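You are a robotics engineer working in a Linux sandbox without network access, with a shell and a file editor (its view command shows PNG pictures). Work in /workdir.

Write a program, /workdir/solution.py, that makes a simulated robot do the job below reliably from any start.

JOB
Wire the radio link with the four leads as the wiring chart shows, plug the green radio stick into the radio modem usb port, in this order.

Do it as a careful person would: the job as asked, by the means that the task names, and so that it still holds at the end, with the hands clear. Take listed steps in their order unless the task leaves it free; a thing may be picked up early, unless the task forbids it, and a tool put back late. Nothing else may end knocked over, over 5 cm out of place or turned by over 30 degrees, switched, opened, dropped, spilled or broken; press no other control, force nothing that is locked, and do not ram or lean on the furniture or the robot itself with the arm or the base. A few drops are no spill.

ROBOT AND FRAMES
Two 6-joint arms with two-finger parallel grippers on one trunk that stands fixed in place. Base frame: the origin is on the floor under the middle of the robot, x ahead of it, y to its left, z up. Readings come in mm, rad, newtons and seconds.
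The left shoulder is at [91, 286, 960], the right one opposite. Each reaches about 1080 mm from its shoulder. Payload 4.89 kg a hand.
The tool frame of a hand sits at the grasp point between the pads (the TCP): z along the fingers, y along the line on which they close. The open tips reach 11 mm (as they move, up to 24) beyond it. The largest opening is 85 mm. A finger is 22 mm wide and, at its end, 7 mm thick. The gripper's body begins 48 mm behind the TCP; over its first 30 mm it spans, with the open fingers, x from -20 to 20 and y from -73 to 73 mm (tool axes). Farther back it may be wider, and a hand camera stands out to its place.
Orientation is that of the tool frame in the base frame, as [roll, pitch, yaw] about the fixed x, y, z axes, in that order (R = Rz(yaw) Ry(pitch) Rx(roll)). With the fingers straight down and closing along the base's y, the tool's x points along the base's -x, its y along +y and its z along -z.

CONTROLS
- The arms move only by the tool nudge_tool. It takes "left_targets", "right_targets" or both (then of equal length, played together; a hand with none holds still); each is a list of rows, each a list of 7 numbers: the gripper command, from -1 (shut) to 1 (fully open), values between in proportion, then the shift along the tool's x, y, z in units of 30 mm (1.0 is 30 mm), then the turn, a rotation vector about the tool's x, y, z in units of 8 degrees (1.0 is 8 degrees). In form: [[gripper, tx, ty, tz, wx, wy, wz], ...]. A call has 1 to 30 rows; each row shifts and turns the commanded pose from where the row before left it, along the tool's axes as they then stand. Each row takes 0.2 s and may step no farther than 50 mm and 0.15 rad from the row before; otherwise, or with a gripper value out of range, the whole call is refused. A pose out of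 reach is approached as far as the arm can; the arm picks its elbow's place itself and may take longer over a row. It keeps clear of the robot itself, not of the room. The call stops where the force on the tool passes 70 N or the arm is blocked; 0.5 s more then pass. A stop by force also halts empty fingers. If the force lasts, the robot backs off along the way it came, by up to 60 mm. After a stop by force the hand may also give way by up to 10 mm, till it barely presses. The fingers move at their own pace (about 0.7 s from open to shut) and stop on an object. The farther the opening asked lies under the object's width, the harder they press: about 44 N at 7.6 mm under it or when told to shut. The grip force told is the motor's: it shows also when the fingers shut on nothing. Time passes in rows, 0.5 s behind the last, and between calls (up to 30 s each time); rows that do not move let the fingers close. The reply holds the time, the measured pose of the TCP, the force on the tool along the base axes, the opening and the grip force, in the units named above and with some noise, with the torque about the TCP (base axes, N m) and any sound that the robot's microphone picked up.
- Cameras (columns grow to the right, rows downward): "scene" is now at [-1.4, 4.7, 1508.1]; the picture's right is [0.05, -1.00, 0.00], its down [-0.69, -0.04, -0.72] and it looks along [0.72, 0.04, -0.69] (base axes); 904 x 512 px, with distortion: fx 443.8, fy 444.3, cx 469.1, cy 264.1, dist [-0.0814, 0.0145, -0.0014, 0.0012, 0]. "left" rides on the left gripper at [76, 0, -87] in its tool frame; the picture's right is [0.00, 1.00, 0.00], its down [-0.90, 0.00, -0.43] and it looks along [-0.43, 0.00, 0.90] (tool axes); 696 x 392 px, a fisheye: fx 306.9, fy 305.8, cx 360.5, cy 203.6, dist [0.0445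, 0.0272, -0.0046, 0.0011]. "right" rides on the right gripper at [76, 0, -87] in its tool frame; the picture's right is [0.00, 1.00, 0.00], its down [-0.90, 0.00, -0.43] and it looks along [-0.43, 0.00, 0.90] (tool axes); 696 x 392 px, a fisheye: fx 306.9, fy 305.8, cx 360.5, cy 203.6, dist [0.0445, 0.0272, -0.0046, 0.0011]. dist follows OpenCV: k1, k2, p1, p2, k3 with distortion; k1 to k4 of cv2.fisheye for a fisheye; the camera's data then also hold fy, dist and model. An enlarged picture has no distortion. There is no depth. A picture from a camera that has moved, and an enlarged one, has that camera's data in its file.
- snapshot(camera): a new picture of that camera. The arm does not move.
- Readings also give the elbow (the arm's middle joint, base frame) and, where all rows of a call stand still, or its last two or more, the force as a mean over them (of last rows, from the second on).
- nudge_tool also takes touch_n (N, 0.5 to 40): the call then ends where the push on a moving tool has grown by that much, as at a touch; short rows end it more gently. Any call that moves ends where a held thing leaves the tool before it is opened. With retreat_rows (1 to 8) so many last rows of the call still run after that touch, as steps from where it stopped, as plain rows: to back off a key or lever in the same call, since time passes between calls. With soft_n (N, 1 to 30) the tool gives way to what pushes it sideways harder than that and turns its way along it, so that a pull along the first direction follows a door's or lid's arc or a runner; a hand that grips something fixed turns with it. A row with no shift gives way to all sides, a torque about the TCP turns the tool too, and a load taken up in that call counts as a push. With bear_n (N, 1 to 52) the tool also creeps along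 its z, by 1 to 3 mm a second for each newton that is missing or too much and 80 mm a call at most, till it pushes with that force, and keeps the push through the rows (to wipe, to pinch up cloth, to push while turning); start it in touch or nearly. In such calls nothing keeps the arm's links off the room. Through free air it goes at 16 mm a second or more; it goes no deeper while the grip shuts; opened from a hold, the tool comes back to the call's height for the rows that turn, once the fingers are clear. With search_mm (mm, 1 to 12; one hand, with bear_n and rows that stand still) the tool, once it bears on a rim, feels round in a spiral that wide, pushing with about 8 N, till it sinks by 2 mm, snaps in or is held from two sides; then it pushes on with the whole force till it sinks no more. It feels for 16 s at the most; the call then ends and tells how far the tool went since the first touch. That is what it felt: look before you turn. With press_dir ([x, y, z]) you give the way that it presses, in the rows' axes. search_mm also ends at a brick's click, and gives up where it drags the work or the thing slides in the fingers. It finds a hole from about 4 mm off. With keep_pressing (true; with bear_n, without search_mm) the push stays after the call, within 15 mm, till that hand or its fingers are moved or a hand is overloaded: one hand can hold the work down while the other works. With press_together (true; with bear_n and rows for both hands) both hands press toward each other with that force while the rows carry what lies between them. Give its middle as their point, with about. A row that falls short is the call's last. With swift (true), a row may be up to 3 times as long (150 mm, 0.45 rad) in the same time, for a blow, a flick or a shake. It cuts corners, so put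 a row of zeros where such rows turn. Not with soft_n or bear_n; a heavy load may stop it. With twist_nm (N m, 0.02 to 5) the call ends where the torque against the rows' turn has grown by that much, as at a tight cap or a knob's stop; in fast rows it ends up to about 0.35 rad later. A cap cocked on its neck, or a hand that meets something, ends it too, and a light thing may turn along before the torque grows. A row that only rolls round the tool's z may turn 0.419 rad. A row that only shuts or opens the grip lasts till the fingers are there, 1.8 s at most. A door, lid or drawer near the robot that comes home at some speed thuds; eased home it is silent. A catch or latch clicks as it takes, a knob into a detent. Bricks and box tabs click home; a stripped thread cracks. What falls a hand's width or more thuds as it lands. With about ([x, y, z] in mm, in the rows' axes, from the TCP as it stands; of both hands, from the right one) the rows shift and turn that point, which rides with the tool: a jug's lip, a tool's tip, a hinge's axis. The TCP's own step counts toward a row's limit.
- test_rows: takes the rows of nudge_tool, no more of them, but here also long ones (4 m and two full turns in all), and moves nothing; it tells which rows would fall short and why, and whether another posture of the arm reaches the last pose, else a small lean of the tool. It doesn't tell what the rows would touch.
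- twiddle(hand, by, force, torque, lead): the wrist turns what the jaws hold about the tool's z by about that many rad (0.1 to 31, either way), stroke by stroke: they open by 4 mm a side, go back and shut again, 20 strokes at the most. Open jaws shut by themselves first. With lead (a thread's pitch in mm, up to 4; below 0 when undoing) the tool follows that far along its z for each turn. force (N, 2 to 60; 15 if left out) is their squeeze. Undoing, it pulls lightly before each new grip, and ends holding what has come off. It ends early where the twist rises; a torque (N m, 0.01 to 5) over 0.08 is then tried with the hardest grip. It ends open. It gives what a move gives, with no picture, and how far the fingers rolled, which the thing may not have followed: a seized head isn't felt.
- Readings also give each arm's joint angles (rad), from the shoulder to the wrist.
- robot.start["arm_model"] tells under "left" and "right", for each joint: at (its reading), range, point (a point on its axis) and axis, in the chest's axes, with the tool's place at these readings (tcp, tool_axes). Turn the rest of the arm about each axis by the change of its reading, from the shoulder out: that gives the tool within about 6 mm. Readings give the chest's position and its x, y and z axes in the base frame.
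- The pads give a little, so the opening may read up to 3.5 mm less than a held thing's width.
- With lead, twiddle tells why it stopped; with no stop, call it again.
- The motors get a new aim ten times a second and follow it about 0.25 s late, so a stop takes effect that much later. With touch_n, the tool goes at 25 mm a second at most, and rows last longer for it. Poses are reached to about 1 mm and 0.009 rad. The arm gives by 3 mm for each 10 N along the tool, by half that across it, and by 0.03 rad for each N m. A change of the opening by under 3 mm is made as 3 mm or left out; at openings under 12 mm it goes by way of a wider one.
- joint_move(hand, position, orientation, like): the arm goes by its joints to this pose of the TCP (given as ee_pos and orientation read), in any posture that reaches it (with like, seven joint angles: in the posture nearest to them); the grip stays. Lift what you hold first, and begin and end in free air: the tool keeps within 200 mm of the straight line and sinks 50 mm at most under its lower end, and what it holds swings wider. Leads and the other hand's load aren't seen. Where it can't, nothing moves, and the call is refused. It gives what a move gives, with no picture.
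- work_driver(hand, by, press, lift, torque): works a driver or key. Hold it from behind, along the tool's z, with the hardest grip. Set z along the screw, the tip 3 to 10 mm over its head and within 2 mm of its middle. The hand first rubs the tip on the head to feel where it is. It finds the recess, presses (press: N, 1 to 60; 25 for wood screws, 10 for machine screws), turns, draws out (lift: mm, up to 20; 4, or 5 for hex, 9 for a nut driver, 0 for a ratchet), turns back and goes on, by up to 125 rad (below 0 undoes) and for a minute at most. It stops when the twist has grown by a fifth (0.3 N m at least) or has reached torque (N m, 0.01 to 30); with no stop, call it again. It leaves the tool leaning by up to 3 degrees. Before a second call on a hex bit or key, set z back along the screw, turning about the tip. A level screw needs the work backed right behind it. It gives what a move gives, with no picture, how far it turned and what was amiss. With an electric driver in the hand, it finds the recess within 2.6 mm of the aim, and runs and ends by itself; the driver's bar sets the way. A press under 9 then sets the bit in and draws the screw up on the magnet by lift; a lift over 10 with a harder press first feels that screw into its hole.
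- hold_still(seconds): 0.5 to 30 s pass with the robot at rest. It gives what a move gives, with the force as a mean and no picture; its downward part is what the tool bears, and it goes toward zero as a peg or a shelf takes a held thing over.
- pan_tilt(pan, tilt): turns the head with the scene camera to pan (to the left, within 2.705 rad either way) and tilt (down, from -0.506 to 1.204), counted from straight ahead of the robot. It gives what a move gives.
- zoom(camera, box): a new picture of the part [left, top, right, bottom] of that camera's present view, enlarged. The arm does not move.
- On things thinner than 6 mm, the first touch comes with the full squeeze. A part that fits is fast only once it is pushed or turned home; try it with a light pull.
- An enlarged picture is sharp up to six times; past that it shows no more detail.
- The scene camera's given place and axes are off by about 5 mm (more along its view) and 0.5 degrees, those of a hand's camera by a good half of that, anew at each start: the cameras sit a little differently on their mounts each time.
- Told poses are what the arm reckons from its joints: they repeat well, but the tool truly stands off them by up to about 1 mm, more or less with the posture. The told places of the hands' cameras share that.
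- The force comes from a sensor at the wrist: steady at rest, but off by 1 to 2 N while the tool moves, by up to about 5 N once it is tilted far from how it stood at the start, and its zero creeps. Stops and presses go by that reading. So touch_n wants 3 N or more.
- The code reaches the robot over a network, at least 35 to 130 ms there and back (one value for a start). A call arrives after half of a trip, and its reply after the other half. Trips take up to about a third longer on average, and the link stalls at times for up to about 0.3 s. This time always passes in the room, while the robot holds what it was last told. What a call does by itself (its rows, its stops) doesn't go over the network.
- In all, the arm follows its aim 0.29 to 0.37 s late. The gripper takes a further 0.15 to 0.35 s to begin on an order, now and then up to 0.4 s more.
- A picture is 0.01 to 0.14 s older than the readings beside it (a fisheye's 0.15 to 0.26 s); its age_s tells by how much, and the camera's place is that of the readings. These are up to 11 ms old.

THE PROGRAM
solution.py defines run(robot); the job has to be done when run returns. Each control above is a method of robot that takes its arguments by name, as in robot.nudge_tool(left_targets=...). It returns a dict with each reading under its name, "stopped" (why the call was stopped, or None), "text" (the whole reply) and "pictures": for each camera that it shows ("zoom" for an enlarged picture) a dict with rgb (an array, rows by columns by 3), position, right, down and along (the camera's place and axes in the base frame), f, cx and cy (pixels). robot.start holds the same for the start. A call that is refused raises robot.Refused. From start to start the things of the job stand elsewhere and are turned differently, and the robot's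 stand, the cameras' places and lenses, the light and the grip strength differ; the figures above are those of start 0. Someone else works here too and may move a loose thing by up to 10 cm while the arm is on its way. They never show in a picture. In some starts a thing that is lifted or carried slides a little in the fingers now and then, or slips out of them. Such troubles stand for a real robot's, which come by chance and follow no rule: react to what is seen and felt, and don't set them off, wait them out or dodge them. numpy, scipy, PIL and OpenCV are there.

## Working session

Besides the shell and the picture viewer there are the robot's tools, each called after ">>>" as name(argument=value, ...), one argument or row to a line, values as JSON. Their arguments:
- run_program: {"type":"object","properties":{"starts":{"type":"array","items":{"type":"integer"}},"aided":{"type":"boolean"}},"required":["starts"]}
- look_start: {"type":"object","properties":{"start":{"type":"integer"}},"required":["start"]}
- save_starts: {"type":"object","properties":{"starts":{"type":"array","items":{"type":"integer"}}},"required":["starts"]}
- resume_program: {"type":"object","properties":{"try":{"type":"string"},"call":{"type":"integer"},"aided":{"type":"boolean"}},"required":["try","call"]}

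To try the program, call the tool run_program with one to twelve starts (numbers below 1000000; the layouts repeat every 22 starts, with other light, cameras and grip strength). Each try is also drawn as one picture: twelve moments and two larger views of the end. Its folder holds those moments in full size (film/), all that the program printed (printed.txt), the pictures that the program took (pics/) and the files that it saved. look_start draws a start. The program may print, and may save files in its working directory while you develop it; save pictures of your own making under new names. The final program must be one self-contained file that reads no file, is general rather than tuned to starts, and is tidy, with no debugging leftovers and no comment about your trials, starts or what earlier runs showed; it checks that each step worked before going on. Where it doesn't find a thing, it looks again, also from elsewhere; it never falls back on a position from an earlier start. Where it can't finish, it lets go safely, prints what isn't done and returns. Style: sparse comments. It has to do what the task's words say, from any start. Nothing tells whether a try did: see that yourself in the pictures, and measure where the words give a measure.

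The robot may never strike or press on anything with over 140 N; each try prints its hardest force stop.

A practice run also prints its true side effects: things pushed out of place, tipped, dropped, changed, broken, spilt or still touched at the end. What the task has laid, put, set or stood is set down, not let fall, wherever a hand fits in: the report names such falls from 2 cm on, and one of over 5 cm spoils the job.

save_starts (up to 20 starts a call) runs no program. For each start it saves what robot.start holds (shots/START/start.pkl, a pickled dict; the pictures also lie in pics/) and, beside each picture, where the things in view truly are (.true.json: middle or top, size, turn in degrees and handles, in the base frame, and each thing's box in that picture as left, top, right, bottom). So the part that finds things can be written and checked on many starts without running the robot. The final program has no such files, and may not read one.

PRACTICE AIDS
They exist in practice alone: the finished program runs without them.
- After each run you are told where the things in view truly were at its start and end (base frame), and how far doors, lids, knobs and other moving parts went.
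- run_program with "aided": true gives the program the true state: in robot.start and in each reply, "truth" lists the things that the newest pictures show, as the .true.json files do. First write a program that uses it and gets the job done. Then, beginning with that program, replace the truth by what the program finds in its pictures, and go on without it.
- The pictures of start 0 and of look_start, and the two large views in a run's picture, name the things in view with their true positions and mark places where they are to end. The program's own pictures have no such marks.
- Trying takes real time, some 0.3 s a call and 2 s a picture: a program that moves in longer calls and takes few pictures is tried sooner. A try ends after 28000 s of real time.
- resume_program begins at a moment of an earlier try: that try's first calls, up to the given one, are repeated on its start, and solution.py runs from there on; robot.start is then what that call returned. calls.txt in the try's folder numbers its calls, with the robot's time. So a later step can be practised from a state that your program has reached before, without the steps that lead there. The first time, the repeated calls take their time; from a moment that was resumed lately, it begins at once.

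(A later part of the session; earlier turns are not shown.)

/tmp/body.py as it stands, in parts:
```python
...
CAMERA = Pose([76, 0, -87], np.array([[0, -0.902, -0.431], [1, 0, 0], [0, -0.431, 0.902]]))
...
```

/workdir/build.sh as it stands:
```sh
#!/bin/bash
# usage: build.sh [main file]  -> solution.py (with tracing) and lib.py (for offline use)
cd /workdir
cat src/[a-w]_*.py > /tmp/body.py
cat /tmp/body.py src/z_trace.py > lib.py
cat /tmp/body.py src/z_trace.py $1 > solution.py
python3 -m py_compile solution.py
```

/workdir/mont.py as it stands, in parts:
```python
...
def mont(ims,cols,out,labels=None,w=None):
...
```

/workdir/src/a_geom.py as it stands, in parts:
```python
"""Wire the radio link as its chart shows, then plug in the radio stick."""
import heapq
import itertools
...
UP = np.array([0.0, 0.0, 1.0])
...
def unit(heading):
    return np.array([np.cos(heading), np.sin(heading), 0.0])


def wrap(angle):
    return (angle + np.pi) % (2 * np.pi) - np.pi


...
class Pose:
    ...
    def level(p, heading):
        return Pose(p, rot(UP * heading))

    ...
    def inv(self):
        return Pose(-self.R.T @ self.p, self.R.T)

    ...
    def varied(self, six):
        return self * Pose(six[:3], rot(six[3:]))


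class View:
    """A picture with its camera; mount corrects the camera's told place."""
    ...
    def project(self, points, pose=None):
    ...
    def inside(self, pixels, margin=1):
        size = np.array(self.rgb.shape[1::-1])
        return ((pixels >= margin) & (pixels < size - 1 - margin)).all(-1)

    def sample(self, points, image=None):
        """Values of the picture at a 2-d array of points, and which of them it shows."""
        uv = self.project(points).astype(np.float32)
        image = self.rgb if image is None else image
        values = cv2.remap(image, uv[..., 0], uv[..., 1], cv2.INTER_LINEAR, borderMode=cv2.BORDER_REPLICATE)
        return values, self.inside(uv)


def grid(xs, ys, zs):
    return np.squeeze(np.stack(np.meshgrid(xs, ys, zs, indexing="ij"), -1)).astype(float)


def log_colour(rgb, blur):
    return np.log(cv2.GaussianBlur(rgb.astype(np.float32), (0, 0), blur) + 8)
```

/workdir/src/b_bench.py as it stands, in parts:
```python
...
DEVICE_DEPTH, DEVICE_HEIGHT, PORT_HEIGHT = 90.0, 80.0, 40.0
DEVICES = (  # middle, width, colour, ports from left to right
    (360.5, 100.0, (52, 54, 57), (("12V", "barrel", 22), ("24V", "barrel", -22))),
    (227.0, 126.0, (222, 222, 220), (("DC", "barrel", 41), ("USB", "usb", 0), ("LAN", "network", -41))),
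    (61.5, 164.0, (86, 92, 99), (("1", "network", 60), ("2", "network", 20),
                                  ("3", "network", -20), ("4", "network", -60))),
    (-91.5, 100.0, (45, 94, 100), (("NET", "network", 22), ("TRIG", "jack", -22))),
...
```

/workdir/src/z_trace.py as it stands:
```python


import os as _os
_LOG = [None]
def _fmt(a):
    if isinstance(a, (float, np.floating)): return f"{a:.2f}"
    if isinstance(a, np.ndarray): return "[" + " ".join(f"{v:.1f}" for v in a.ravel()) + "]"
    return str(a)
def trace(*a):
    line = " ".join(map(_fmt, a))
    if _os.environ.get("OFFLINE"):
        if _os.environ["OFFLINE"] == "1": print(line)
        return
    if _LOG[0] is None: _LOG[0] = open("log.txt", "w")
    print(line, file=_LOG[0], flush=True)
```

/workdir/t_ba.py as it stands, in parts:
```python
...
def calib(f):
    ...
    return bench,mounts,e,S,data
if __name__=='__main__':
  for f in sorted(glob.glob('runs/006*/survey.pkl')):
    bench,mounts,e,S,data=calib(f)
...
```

View /workdir/v/a.png

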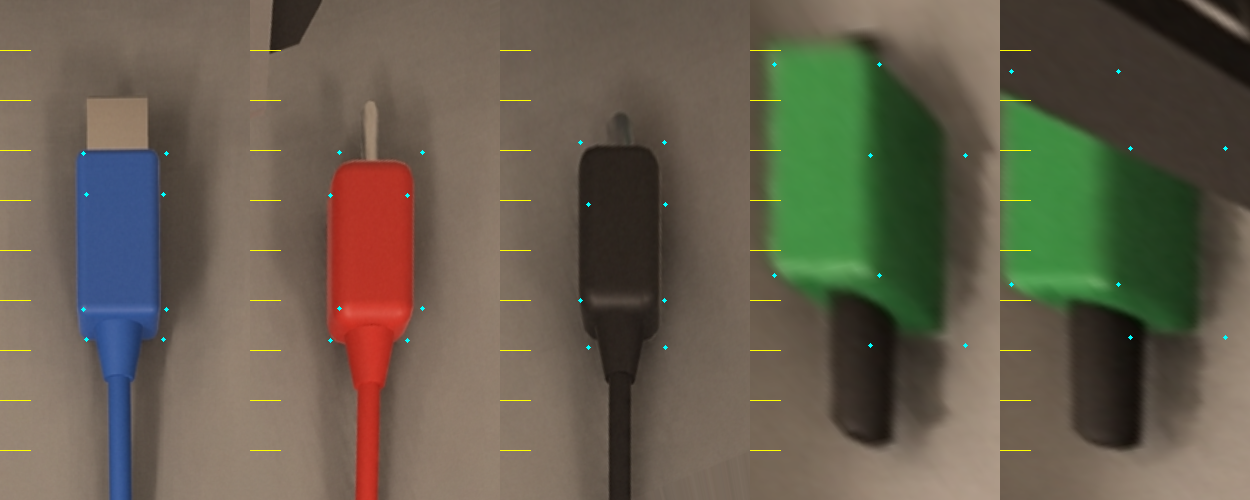

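```bash
cd /workdir; cat > src/d_hand.py <<'E'

BENCH_FRONT, BENCH_BACK, BENCH_RIGHT, BENCH_LEFT = -300.0, 200.0, -335.0, 535.0
DEVICE_BOXES = [((0, m - w / 2, 0), (DEVICE_DEPTH, m + w / 2, DEVICE_HEIGHT)) for m, w, _, _ in DEVICES]
FURNITURE = [((170, -160, 0), (260, 412, 420)), ((210, -2000, -800), (400, 2000, 2000)),  # chart, wall
             ((-330, 562, -800), (260, 1100, 112)), ((40, 600, 0), (260, 1100, 270))]  # drawer unit, its bins
OBSTACLES = np.array(DEVICE_BOXES + FURNITURE, float)


def corners(low, high):
    return np.array(list(itertools.product(*zip(low, high))), float)


def tip_length(gap):
    """How far the fingertips reach beyond the TCP."""
    return np.sqrt(57.5 ** 2 - (gap / 2 - 5.7) ** 2) - 33.2


def hand_parts(gap):
    """The hand as six-sided solids in the tool frame."""
    g, t = gap / 2, tip_length(gap)
    links = [(11, (g, g + 7.5, t), (g, g + 8, t - 8)), (11, (g, g + 11, t - 8), (g, g + 16, t - 38)),
             (13.5, (g + 3, g + 20, t - 36), (g + 6, g + 33, t - 48)), (13.5, (g + 16, g + 33, t - 48), (54, 70, -68)),
             (19.5, (g + 1, g + 14, t - 40), (6, 20, -70))]
    parts = [np.array([[[(x, side * y, z) for x in (-w, w)] for y in (y0, y1)] for y0, y1, z in ends])
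             for w, *ends in links for side in (-1, 1)]
    for low, high in (((-20, -36, -75), (20, 36, -48)), ((-14, -72, -80), (14, 72, -64)),
                      ((-40, -42, -190), (40, 42, -75)), ((38, -16, -125), (98, 16, -72))):
        parts.append(corners(low, high).reshape(2, 2, 2, 3))
    return parts


@functools.lru_cache
def hand_points(gap):
    blend = np.linspace([1, 0], [0, 1], 5)
    return np.concatenate([np.einsum("ai,bj,ck,ijkx->abcx", blend, blend, blend, part).reshape(-1, 3)
                           for part in hand_parts(gap)])


def clearance(points):
    """Least distance from points of the bench frame to the devices and the furniture."""
    beyond = np.maximum(OBSTACLES[:, None, 0] - points, points - OBSTACLES[:, None, 1])
    return (np.linalg.norm(np.maximum(beyond, 0), axis=-1) + np.minimum(beyond.max(-1), 0)).min()


def fill_hull(mask, pixels):
    hull = cv2.convexHull(np.float32(np.clip(pixels, -20000, 20000)).reshape(-1, 2))
    cv2.fillConvexPoly(mask, np.int32(np.round(hull * 16)), 1, shift=4)


def hand_mask(view, gap):
    """Where a hand camera's picture shows the hand itself."""
    mask = np.zeros(view.rgb.shape[:2], np.uint8)
    tool = view.told * CAMERA.inv()
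    for part in hand_parts(gap)[:-2]:
        fill_hull(mask, view.project(tool(part.reshape(-1, 3))))
    return mask

E
sed -i 's/^import heapq/import functools\nimport heapq/' src/a_geom.py
cat > src/e_plugs.py <<'E'

class Shape:
    """A plug in its own frame: the origin in the middle of its body, x towards its nose."""

    def __init__(self, body, rounding, nose, tail, mouth):
        self.half, self.mouth = np.array(body) / 2, mouth
        front = self.half[0]
        self.tip, self.end = front + nose[0], -front - tail[0]
        ball = np.array([v for v in itertools.product((-1, 0, 1), repeat=3) if any(v)], float)
        ball *= rounding / np.linalg.norm(ball, axis=1, keepdims=True)
        self.body = (corners(rounding - self.half, self.half - rounding)[:, None] + ball).reshape(-1, 3)
        self.nose = corners((front, -nose[1] / 2, -nose[2] / 2), (self.tip, nose[1] / 2, nose[2] / 2))
        self.tail = self.cone(-front, tail[1] / 2, self.end, tail[2] / 2)
        self.cord = self.cone(self.end + 1, 2.4, self.end - 9, 2.4)

    @staticmethod
    def cone(x0, r0, x1, r1):
        turn = np.arange(16) * np.pi / 8
        return np.concatenate([np.c_[np.full(16, x), r * np.cos(turn), r * np.sin(turn)] for x, r in ((x0, r0), (x1, r1))])


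NETWORK = Shape((30, 16, 15), 1.6, (13, 12, 8), (11, 9.5, 6), "network")
SHAPES = {"blue": NETWORK, "yellow": NETWORK,
          "red": Shape((30, 16, 15), 2.8, (14, 3.5, 3.5), (11, 9.5, 6), "jack"),
          "black": Shape((30, 16, 15), 2.8, (10, 5.5, 5.5), (11, 9.5, 6), "barrel"),
          "green": Shape((42, 20, 16), 2.8, (12, 12, 4.5), (25, 8.5, 8), "usb")}
LEADS = ("black", "yellow", "blue", "red")


def colour_maps(view, bench, hidden=None):
    """For each colour a picture that is about 1 on things of that colour and 0 elsewhere."""
    scale = view.focal[0] / np.linalg.norm(view.pose.p - bench([-120, 100, 0])) if hidden is None else \
        view.focal[0] / max(view.pose.p[2] - bench.p[2] + 50, 100)
    image = log_colour(view.rgb, float(np.clip(0.25 * scale, 0.6, 1.3)))
    values, seen = view.sample(bench(grid(np.arange(BENCH_FRONT, 150, 6), np.arange(BENCH_RIGHT, BENCH_LEFT, 6), 0)), image)
    values = values[seen] if seen.sum() > 30 else image.reshape(-1, 3)
    tint = values - values.mean(1, keepdims=True)
    grey = np.linalg.norm(tint - np.median(tint, axis=0), axis=1) < 0.15
    r, g, b = np.moveaxis(image - np.median(values[grey] if grey.any() else values, axis=0).astype(np.float32), -1, 0)
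    maps = {"blue": (b - np.maximum(r, g)) / 0.42, "red": (r - np.maximum(g, b)) / 0.85,
            "yellow": (np.minimum(r, g) - b) / 0.8, "green": (g - np.maximum(r, b)) / 0.5}
    light = np.maximum(np.maximum(r, g), b)
    small = cv2.resize(light, None, fx=min(1, 0.5 / scale), fy=min(1, 0.5 / scale), interpolation=cv2.INTER_AREA)
    around = cv2.morphologyEx(small, cv2.MORPH_CLOSE, cv2.getStructuringElement(cv2.MORPH_ELLIPSE, (23, 23)))
    around = cv2.resize(cv2.GaussianBlur(np.minimum(around, 0.15), (0, 0), 2), light.shape[::-1])
    maps["black"] = (around - light - 0.15) / 0.7 - 2 * np.clip(np.max(list(maps.values()), axis=0) - 0.3, 0, 1)
    return {name: np.clip(value, 0, 1.3).astype(np.float32) for name, value in maps.items()}


def behind_devices(eye, points):
    """Which points of the bench frame are hidden from eye by a device."""
    hidden = np.zeros(points.shape[:-1], bool)
    way = np.where(abs(points - eye) < 1e-6, 1e-6, points - eye)
    for low, high in np.array(DEVICE_BOXES):
        a, b = (low - 2 - eye) / way, (high + 2 - eye) / way
        hidden |= np.minimum(a, b).max(-1) < np.minimum(np.maximum(a, b).min(-1), 1)
    return hidden


class Plan:
    """Colour maps of the bench top as seen from above, in cells of 1 mm."""

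    def __init__(self, low, high):
        self.low = np.array(low, float)
        self.points = grid(np.arange(low[0], high[0]), np.arange(low[1], high[1]), 0)
        self.seen = np.zeros(self.points.shape[:2], bool)
        self.high = {name: np.zeros(self.seen.shape, np.float32) for name in SHAPES}
        self.flat = {name: np.zeros(self.seen.shape, np.float32) for name in SHAPES}
        self.eye = None

    def add(self, view, bench, maps, hidden):
        self.eye = bench.inv()(view.pose.p)
        for layer, height in ((self.flat, 2.5), (self.high, 7.5)):
            points = self.points + UP * height
            covered, seen = view.sample(bench(points), hidden)
            seen &= (covered == 0) & ~behind_devices(self.eye, points)
            for name in layer:
                layer[name][seen] = view.sample(bench(points), maps[name])[0][seen]
            x, y = self.points[..., 0], self.points[..., 1]
            layer["black"][(x < BENCH_FRONT + 2) | (y < BENCH_RIGHT + 2) | (y > BENCH_LEFT - 4)] = 0
        self.seen |= seen

    def outline(self, colour, at, heading, size=45):
        """Weights that favour the plug's own outline and disfavour a band around it."""
        shape, frame = SHAPES[colour], Pose.level([*at, 7.5], heading)
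        inner, spared = (np.zeros((2 * size + 1,) * 2, np.uint8) for _ in range(2))
        tails = [] if colour == "green" else [(inner, shape.tail), (inner, shape.cord)]
        stub = Shape.cone(shape.end, 3, shape.end - 18, 9)
        for mask, part in [(inner, shape.body), (spared, stub), (spared, shape.nose), *tails]:
            ray = frame(part) - self.eye
            flat = self.eye + ray * ((7.5 - self.eye[2]) / ray[:, 2:])
            fill_hull(mask, flat[:, 1::-1] - at[::-1] + size)
        band = (cv2.dilate(inner, np.ones((9, 9), np.uint8)) > 0) & (inner == 0) & (spared == 0)
        core = cv2.erode(inner, np.ones((3, 3), np.uint8))
        return np.float32(core / max(core.sum(), 1) - band / band.sum()), inner

    def find(self, colour, count):
        """Up to count plugs of a colour as (fit, pose in the bench frame), the clearest first."""
        pad = 60
        image = np.pad(np.minimum(self.high[colour], 1), pad)
        antenna = np.pad(np.minimum(self.high["black"], 1), pad)
        blobs, found = cv2.GaussianBlur(image, (0, 0), 5), []
        for _ in range(count + 4):
            i, j = np.unravel_index(blobs.argmax(), blobs.shape)
            if blobs[i, j] < 0.45:
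                break
            at, best = self.low + [i - pad, j - pad], None
            for heading in np.radians(np.arange(0, 360, 10)):
                weights, inner = self.outline(colour, at, heading)
                match = cv2.matchTemplate(image[i - 55:i + 56, j - 55:j + 56], weights, cv2.TM_CCORR)
                a, b = np.unravel_index(match.argmax(), match.shape)
                fit = rank = match[a, b]
                if colour == "green":
                    along = np.outer(np.arange(34, 46), unit(heading)[:2]) * -1 + [i + a - 10, j + b - 10]
                    rank += 0.3 * ndimage.map_coordinates(antenna, along.T, order=1).mean()
                if best is None or rank > best[0]:
                    best = rank, fit, heading, i + a - 10, j + b - 10, inner
            _, fit, heading, a, b, inner = best
            cv2.circle(blobs, (int(j), int(i)), 11, 0, -1)
            if fit > 0.45:
                found.append((fit, Pose.level([*(self.low + [a - pad, b - pad]), SHAPES[colour].half[2]], heading)))
                for layer in (image, blobs):
                    layer[a - 45:a + 46, b - 45:b + 46] *= 1 - cv2.dilate(inner, np.ones((3, 3), np.uint8))
        return sorted(found, key=lambda f: -f[0])[:count]


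def contour(view, colour, pose, hidden):
    """Points of the plug (its own frame) on its visible outline, with outward normals in the picture."""
    shape = SHAPES[colour]
    parts = [shape.body] if colour == "green" else [shape.body, shape.tail]
    covers = {"green": [shape.tail], "black": [shape.cord, shape.nose]}.get(colour, [shape.cord])
    scale = view.focal[0] / np.linalg.norm(pose.p - view.pose.p)
    hulls = [cv2.convexHull(np.float32(view.project(pose(part)))) for part in parts + covers]
    points, normals = [], []
    for k, part in enumerate(parts):
        pixels = view.project(pose(part))
        ring = cv2.convexHull(np.float32(pixels), returnPoints=False).ravel()
        lengths = np.r_[0, np.cumsum(np.linalg.norm(pixels[np.roll(ring, -1)] - pixels[ring], axis=1))]
        for s in np.arange(0, lengths[-1], 0.8 * scale):
            n = np.searchsorted(lengths, s, "right") - 1
            a, b, w = ring[n], ring[(n + 1) % len(ring)], (s - lengths[n]) / (lengths[n + 1] - lengths[n])
            pixel, edge = pixels[a] * (1 - w) + pixels[b] * w, pixels[b] - pixels[a]
            normal = np.array([edge[1], -edge[0]]) / np.linalg.norm(edge)
            normal *= np.sign(normal @ (pixel - pixels.mean(0)))
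            beside = pixel + normal * scale
            if view.inside(beside) and not hidden[int(beside[1]), int(beside[0])] and all(
                    cv2.pointPolygonTest(h, tuple(map(float, pixel)), True) < -0.7 * scale
                    for m, h in enumerate(hulls) if m != k):
                points.append(part[a] * (1 - w) + part[b] * w)
                normals.append(normal)
    return np.array(points).reshape(-1, 3), np.array(normals).reshape(-1, 2), scale


def fit_plug(sights, colour, start, spread, reaches=(5.0, 3.0, 1.5, 1.0)):
    """Lays the plug's outline on the edges in sights (view, colour map, hidden); gives pose and share matched."""
    spread, x, share = np.array(spread, float), np.zeros(6), 0.0
    for reach in reaches:
        pose, edges, total = start.varied(x * spread), [], 0
        for view, image, hidden in sights:
            points, normals, scale = contour(view, colour, pose, hidden)
            if len(points) == 0:
                continue
            steps = np.arange(-reach - 0.5, reach + 0.51, 0.1) * scale
            line = view.project(pose(points))[:, None] + steps[:, None] * normals[:, None]
            values = ndimage.map_coordinates(image, [line[..., 1], line[..., 0]], order=1, mode="nearest")
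            fall = -ndimage.gaussian_filter1d(values, max(2.5, 8 / scale), axis=1, order=1, mode="nearest")
            k = (fall * (1 - 0.4 * (steps / steps[-1]) ** 2)).argmax(1)
            rows, wide = np.arange(len(k)), int(max(8, 20 / scale))
            good = values[rows, np.maximum(k - wide, 0)] - values[rows, np.minimum(k + wide, len(steps) - 1)] > 0.25
            edges.append((view, points[good], normals[good] / scale, line[rows, k][good]))
            total += len(points)
        if sum(len(e[1]) for e in edges) < 12:
            return start, 0.0

        def misses(x):
            moved = start.varied(x * spread)
            return np.concatenate([((v.project(moved(p)) - at) * n).sum(1) for v, p, n, at in edges])

        def cost(x):
            e = misses(x) / (0.25 * reach)
            return np.r_[e / np.sqrt(1 + e * e / 2) * min(1, 1 / reach ** 0.5), x]

        x = optimize.least_squares(cost, x).x
        share = (abs(misses(x)) < 0.7).sum() / total
    return start.varied(x * spread), share

E
./build.sh; cat > t_find.py <<'E'
from t_ba import *
import json
def draw(plan,found):
    pal={'blue':(0,80,255),'red':(255,0,0),'yellow':(255,220,0),'green':(0,220,0),'black':(200,200,200)}
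    im=sum(np.minimum(plan.high[c],1)[...,None]*np.array(pal[c]) for c in pal)+(~plan.seen)[...,None]*np.array([40,0,40])
    im=np.ascontiguousarray(np.clip(im,0,255).astype(np.uint8))
    for c,fs in found.items():
        for f,p in fs:
            a=p.p[:2]-plan.low; b=p([35,0,0])[:2]-plan.low
            cv2.line(im,(int(a[1]),int(a[0])),(int(b[1]),int(b[0])),(255,0,255),1)
    return im[::-1,::-1,::-1]
if __name__=='__main__':
  ims=[]
  for f in sorted(glob.glob('runs/006*/survey.pkl')):
    bench,mounts,e,S,data=calib(f)
    t=time.time()
    plan=Plan((-380,-380),(200,560))
    for j in (1,2):
        v=View(data[j][1],mounts['scene']); plan.add(v,bench,colour_maps(v,bench),np.zeros(v.rgb.shape[:2],np.uint8))
    found={c:plan.find(c,3) for c in SHAPES}
    print(f,time.time()-t)
    for c in found: print('  ',c,[(round(float(s),2),bench(p.p)[:2].round().tolist(),round(np.degrees(wrap(p.heading+bench.heading-np.pi/2)))) for s,p in found[c]])
    ims.append(draw(plan,found))
  from mont import mont
  mont(ims,2,'v/a.png',w=800)
E
python3 t_find.py
```

```text
runs/006_start13/survey.pkl 2.6729822158813477
   blue [(0.87, [707.0, 341.0], -80), (0.56, [713.0, 236.0], -80)]
   yellow [(0.87, [811.0, -48.0], -80), (0.86, [831.0, -151.0], -80)]
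   red [(0.89, [816.0, 258.0], -80), (0.89, [802.0, 361.0], -80)]
   black [(0.79, [927.0, 20.0], 90), (0.71, [912.0, 207.0], 100), (0.64, [748.0, 12.0], -90)]
   green []
runs/006_start20/survey.pkl 2.7487473487854004
   blue [(0.85, [687.0, 380.0], -125), (0.83, [747.0, 466.0], -125)]
   yellow [(0.82, [371.0, -19.0], -135), (0.79, [451.0, 48.0], -135)]
   red [(0.9, [686.0, 276.0], -155), (0.88, [780.0, 322.0], -155)]
   black [(0.71, [619.0, 145.0], -175), (0.68, [518.0, 124.0], -165), (0.45, [974.0, 152.0], -25)]
   green []
runs/006_start7/survey.pkl 2.712717294692993
   blue [(0.9, [812.0, 424.0], -80), (0.89, [829.0, 321.0], -80)]
   yellow [(0.86, [806.0, -218.0], -60), (0.86, [762.0, -123.0], -60)]
   red [(0.92, [828.0, 260.0], -100), (0.91, [809.0, 158.0], -100)]
   black [(0.81, [933.0, -31.0], 90), (0.72, [919.0, 158.0], 90), (0.68, [816.0, 47.0], -110)]
   green [(0.83, [886.0, 483.0], -100)]
runs/006_start9/survey.pkl 2.8240997791290283
   blue [(0.86, [799.0, 350.0], -115), (0.84, [835.0, 448.0], -115)]
   yellow [(0.81, [402.0, -28.0], -145), (0.81, [486.0, 35.0], -145)]
   red [(0.88, [692.0, 207.0], -125), (0.86, [752.0, 294.0], -125)]
   black [(0.59, [545.0, 191.0], -145), (0.58, [638.0, 265.0], -145), (0.56, [667.0, -157.0], -25)]
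   green []
```

View /workdir/v/a.png

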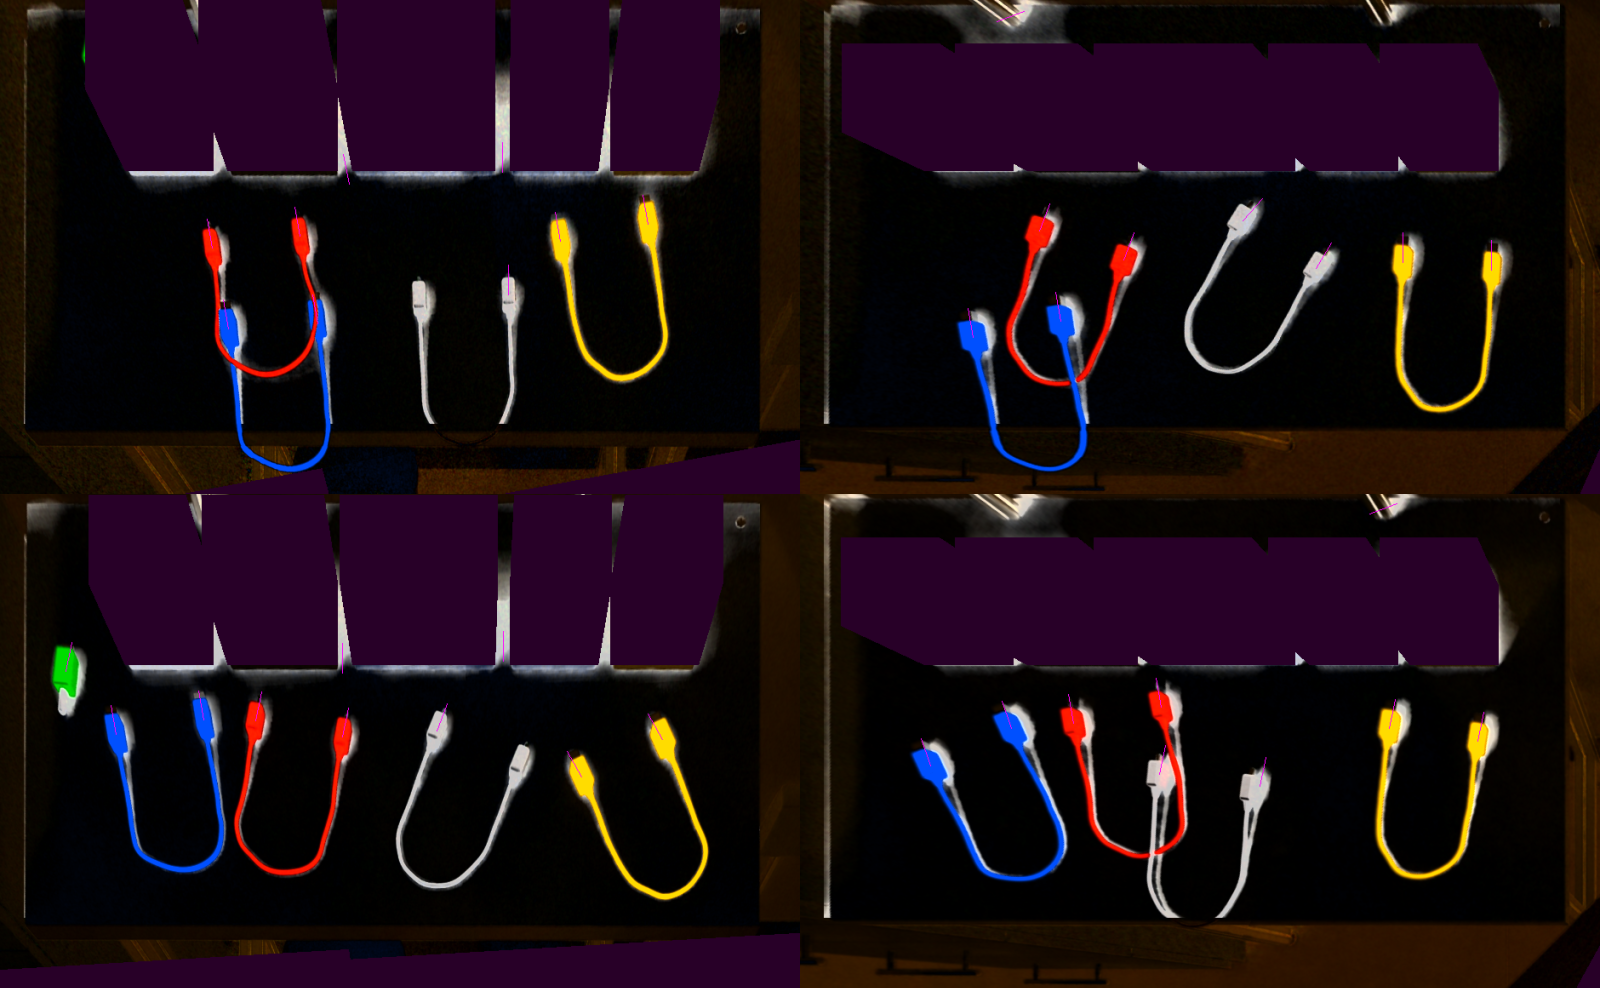

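```bash
cd /workdir; cat > t2.py <<'E'
from t_ba import *
ims=[]
for f,box in (('runs/006_start9/survey.pkl',(-40,-260,230,-20)),('runs/006_start13/survey.pkl',(-40,-260,230,-20)),('runs/006_start20/survey.pkl',(-20,-240,150,-100))):
    bench,mounts,e,S,data=calib(f)
    v=View(data[2 if 'start9' in f else 1][1],mounts['scene'])
    P=bench(grid(np.arange(box[0],box[1],-.5),np.arange(box[2],box[3],-.5),5))
    a,_=v.sample(P); g=np.log(a.max(-1)+8.); g=np.median(g)-g
    c=cv2.applyColorMap(np.uint8(np.clip(g/1.5,0,1)*255),cv2.COLORMAP_TURBO)
    ims.append(np.vstack([a[...,::-1],c,cv2.applyColorMap(np.uint8(np.tile(np.arange(500)//33*17,(12,1))),cv2.COLORMAP_TURBO)]))
cv2.imwrite('v/a.png',np.hstack(ims))
E
python3 t2.py
```

```text
(no output)
```

View /workdir/v/a.png

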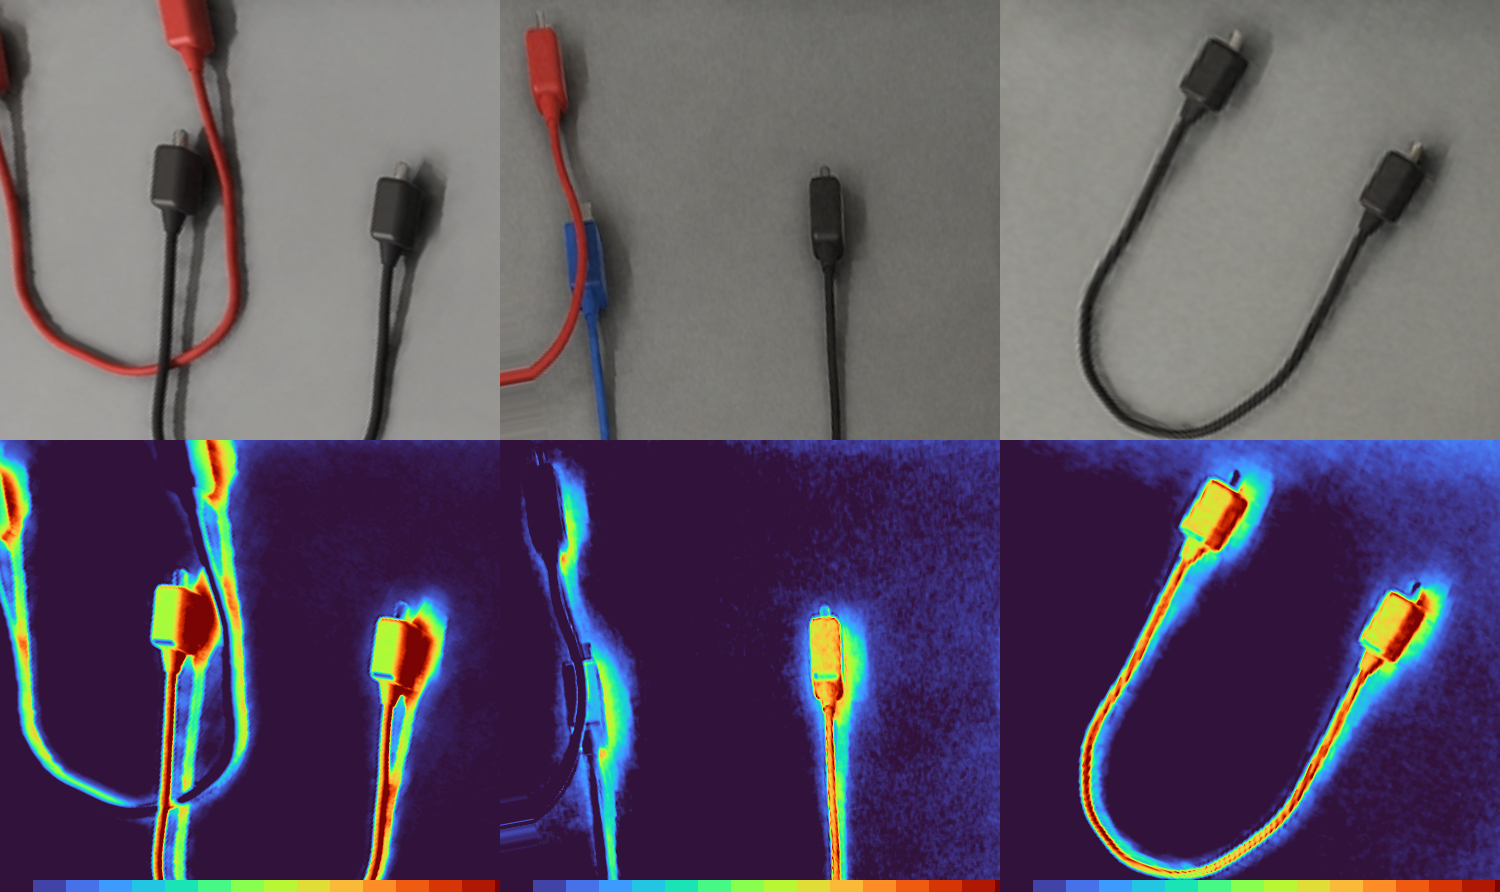

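```bash
cd /workdir && ls && wc -l src/*.py && cat build.sh
```

```text
__pycache__
build.sh
cam.py
lib.py
mont.py
pics
runs
shots
solution.py
src
start0
t2.py
t_ba.py
t_find.py
t_guess.py
v
  111 src/a_geom.py
  131 src/b_bench.py
  101 src/c_arm.py
   57 src/d_hand.py
  186 src/e_plugs.py
   43 src/x_base.py
   45 src/x_survey.py
   15 src/z_trace.py
  689 total
#!/bin/bash
# usage: build.sh [main file]  -> solution.py (with tracing) and lib.py (for offline use)
cd /workdir
cat src/[a-w]_*.py > /tmp/body.py
cat /tmp/body.py src/z_trace.py > lib.py
cat /tmp/body.py src/z_trace.py $1 > solution.py
python3 -m py_compile solution.py
```

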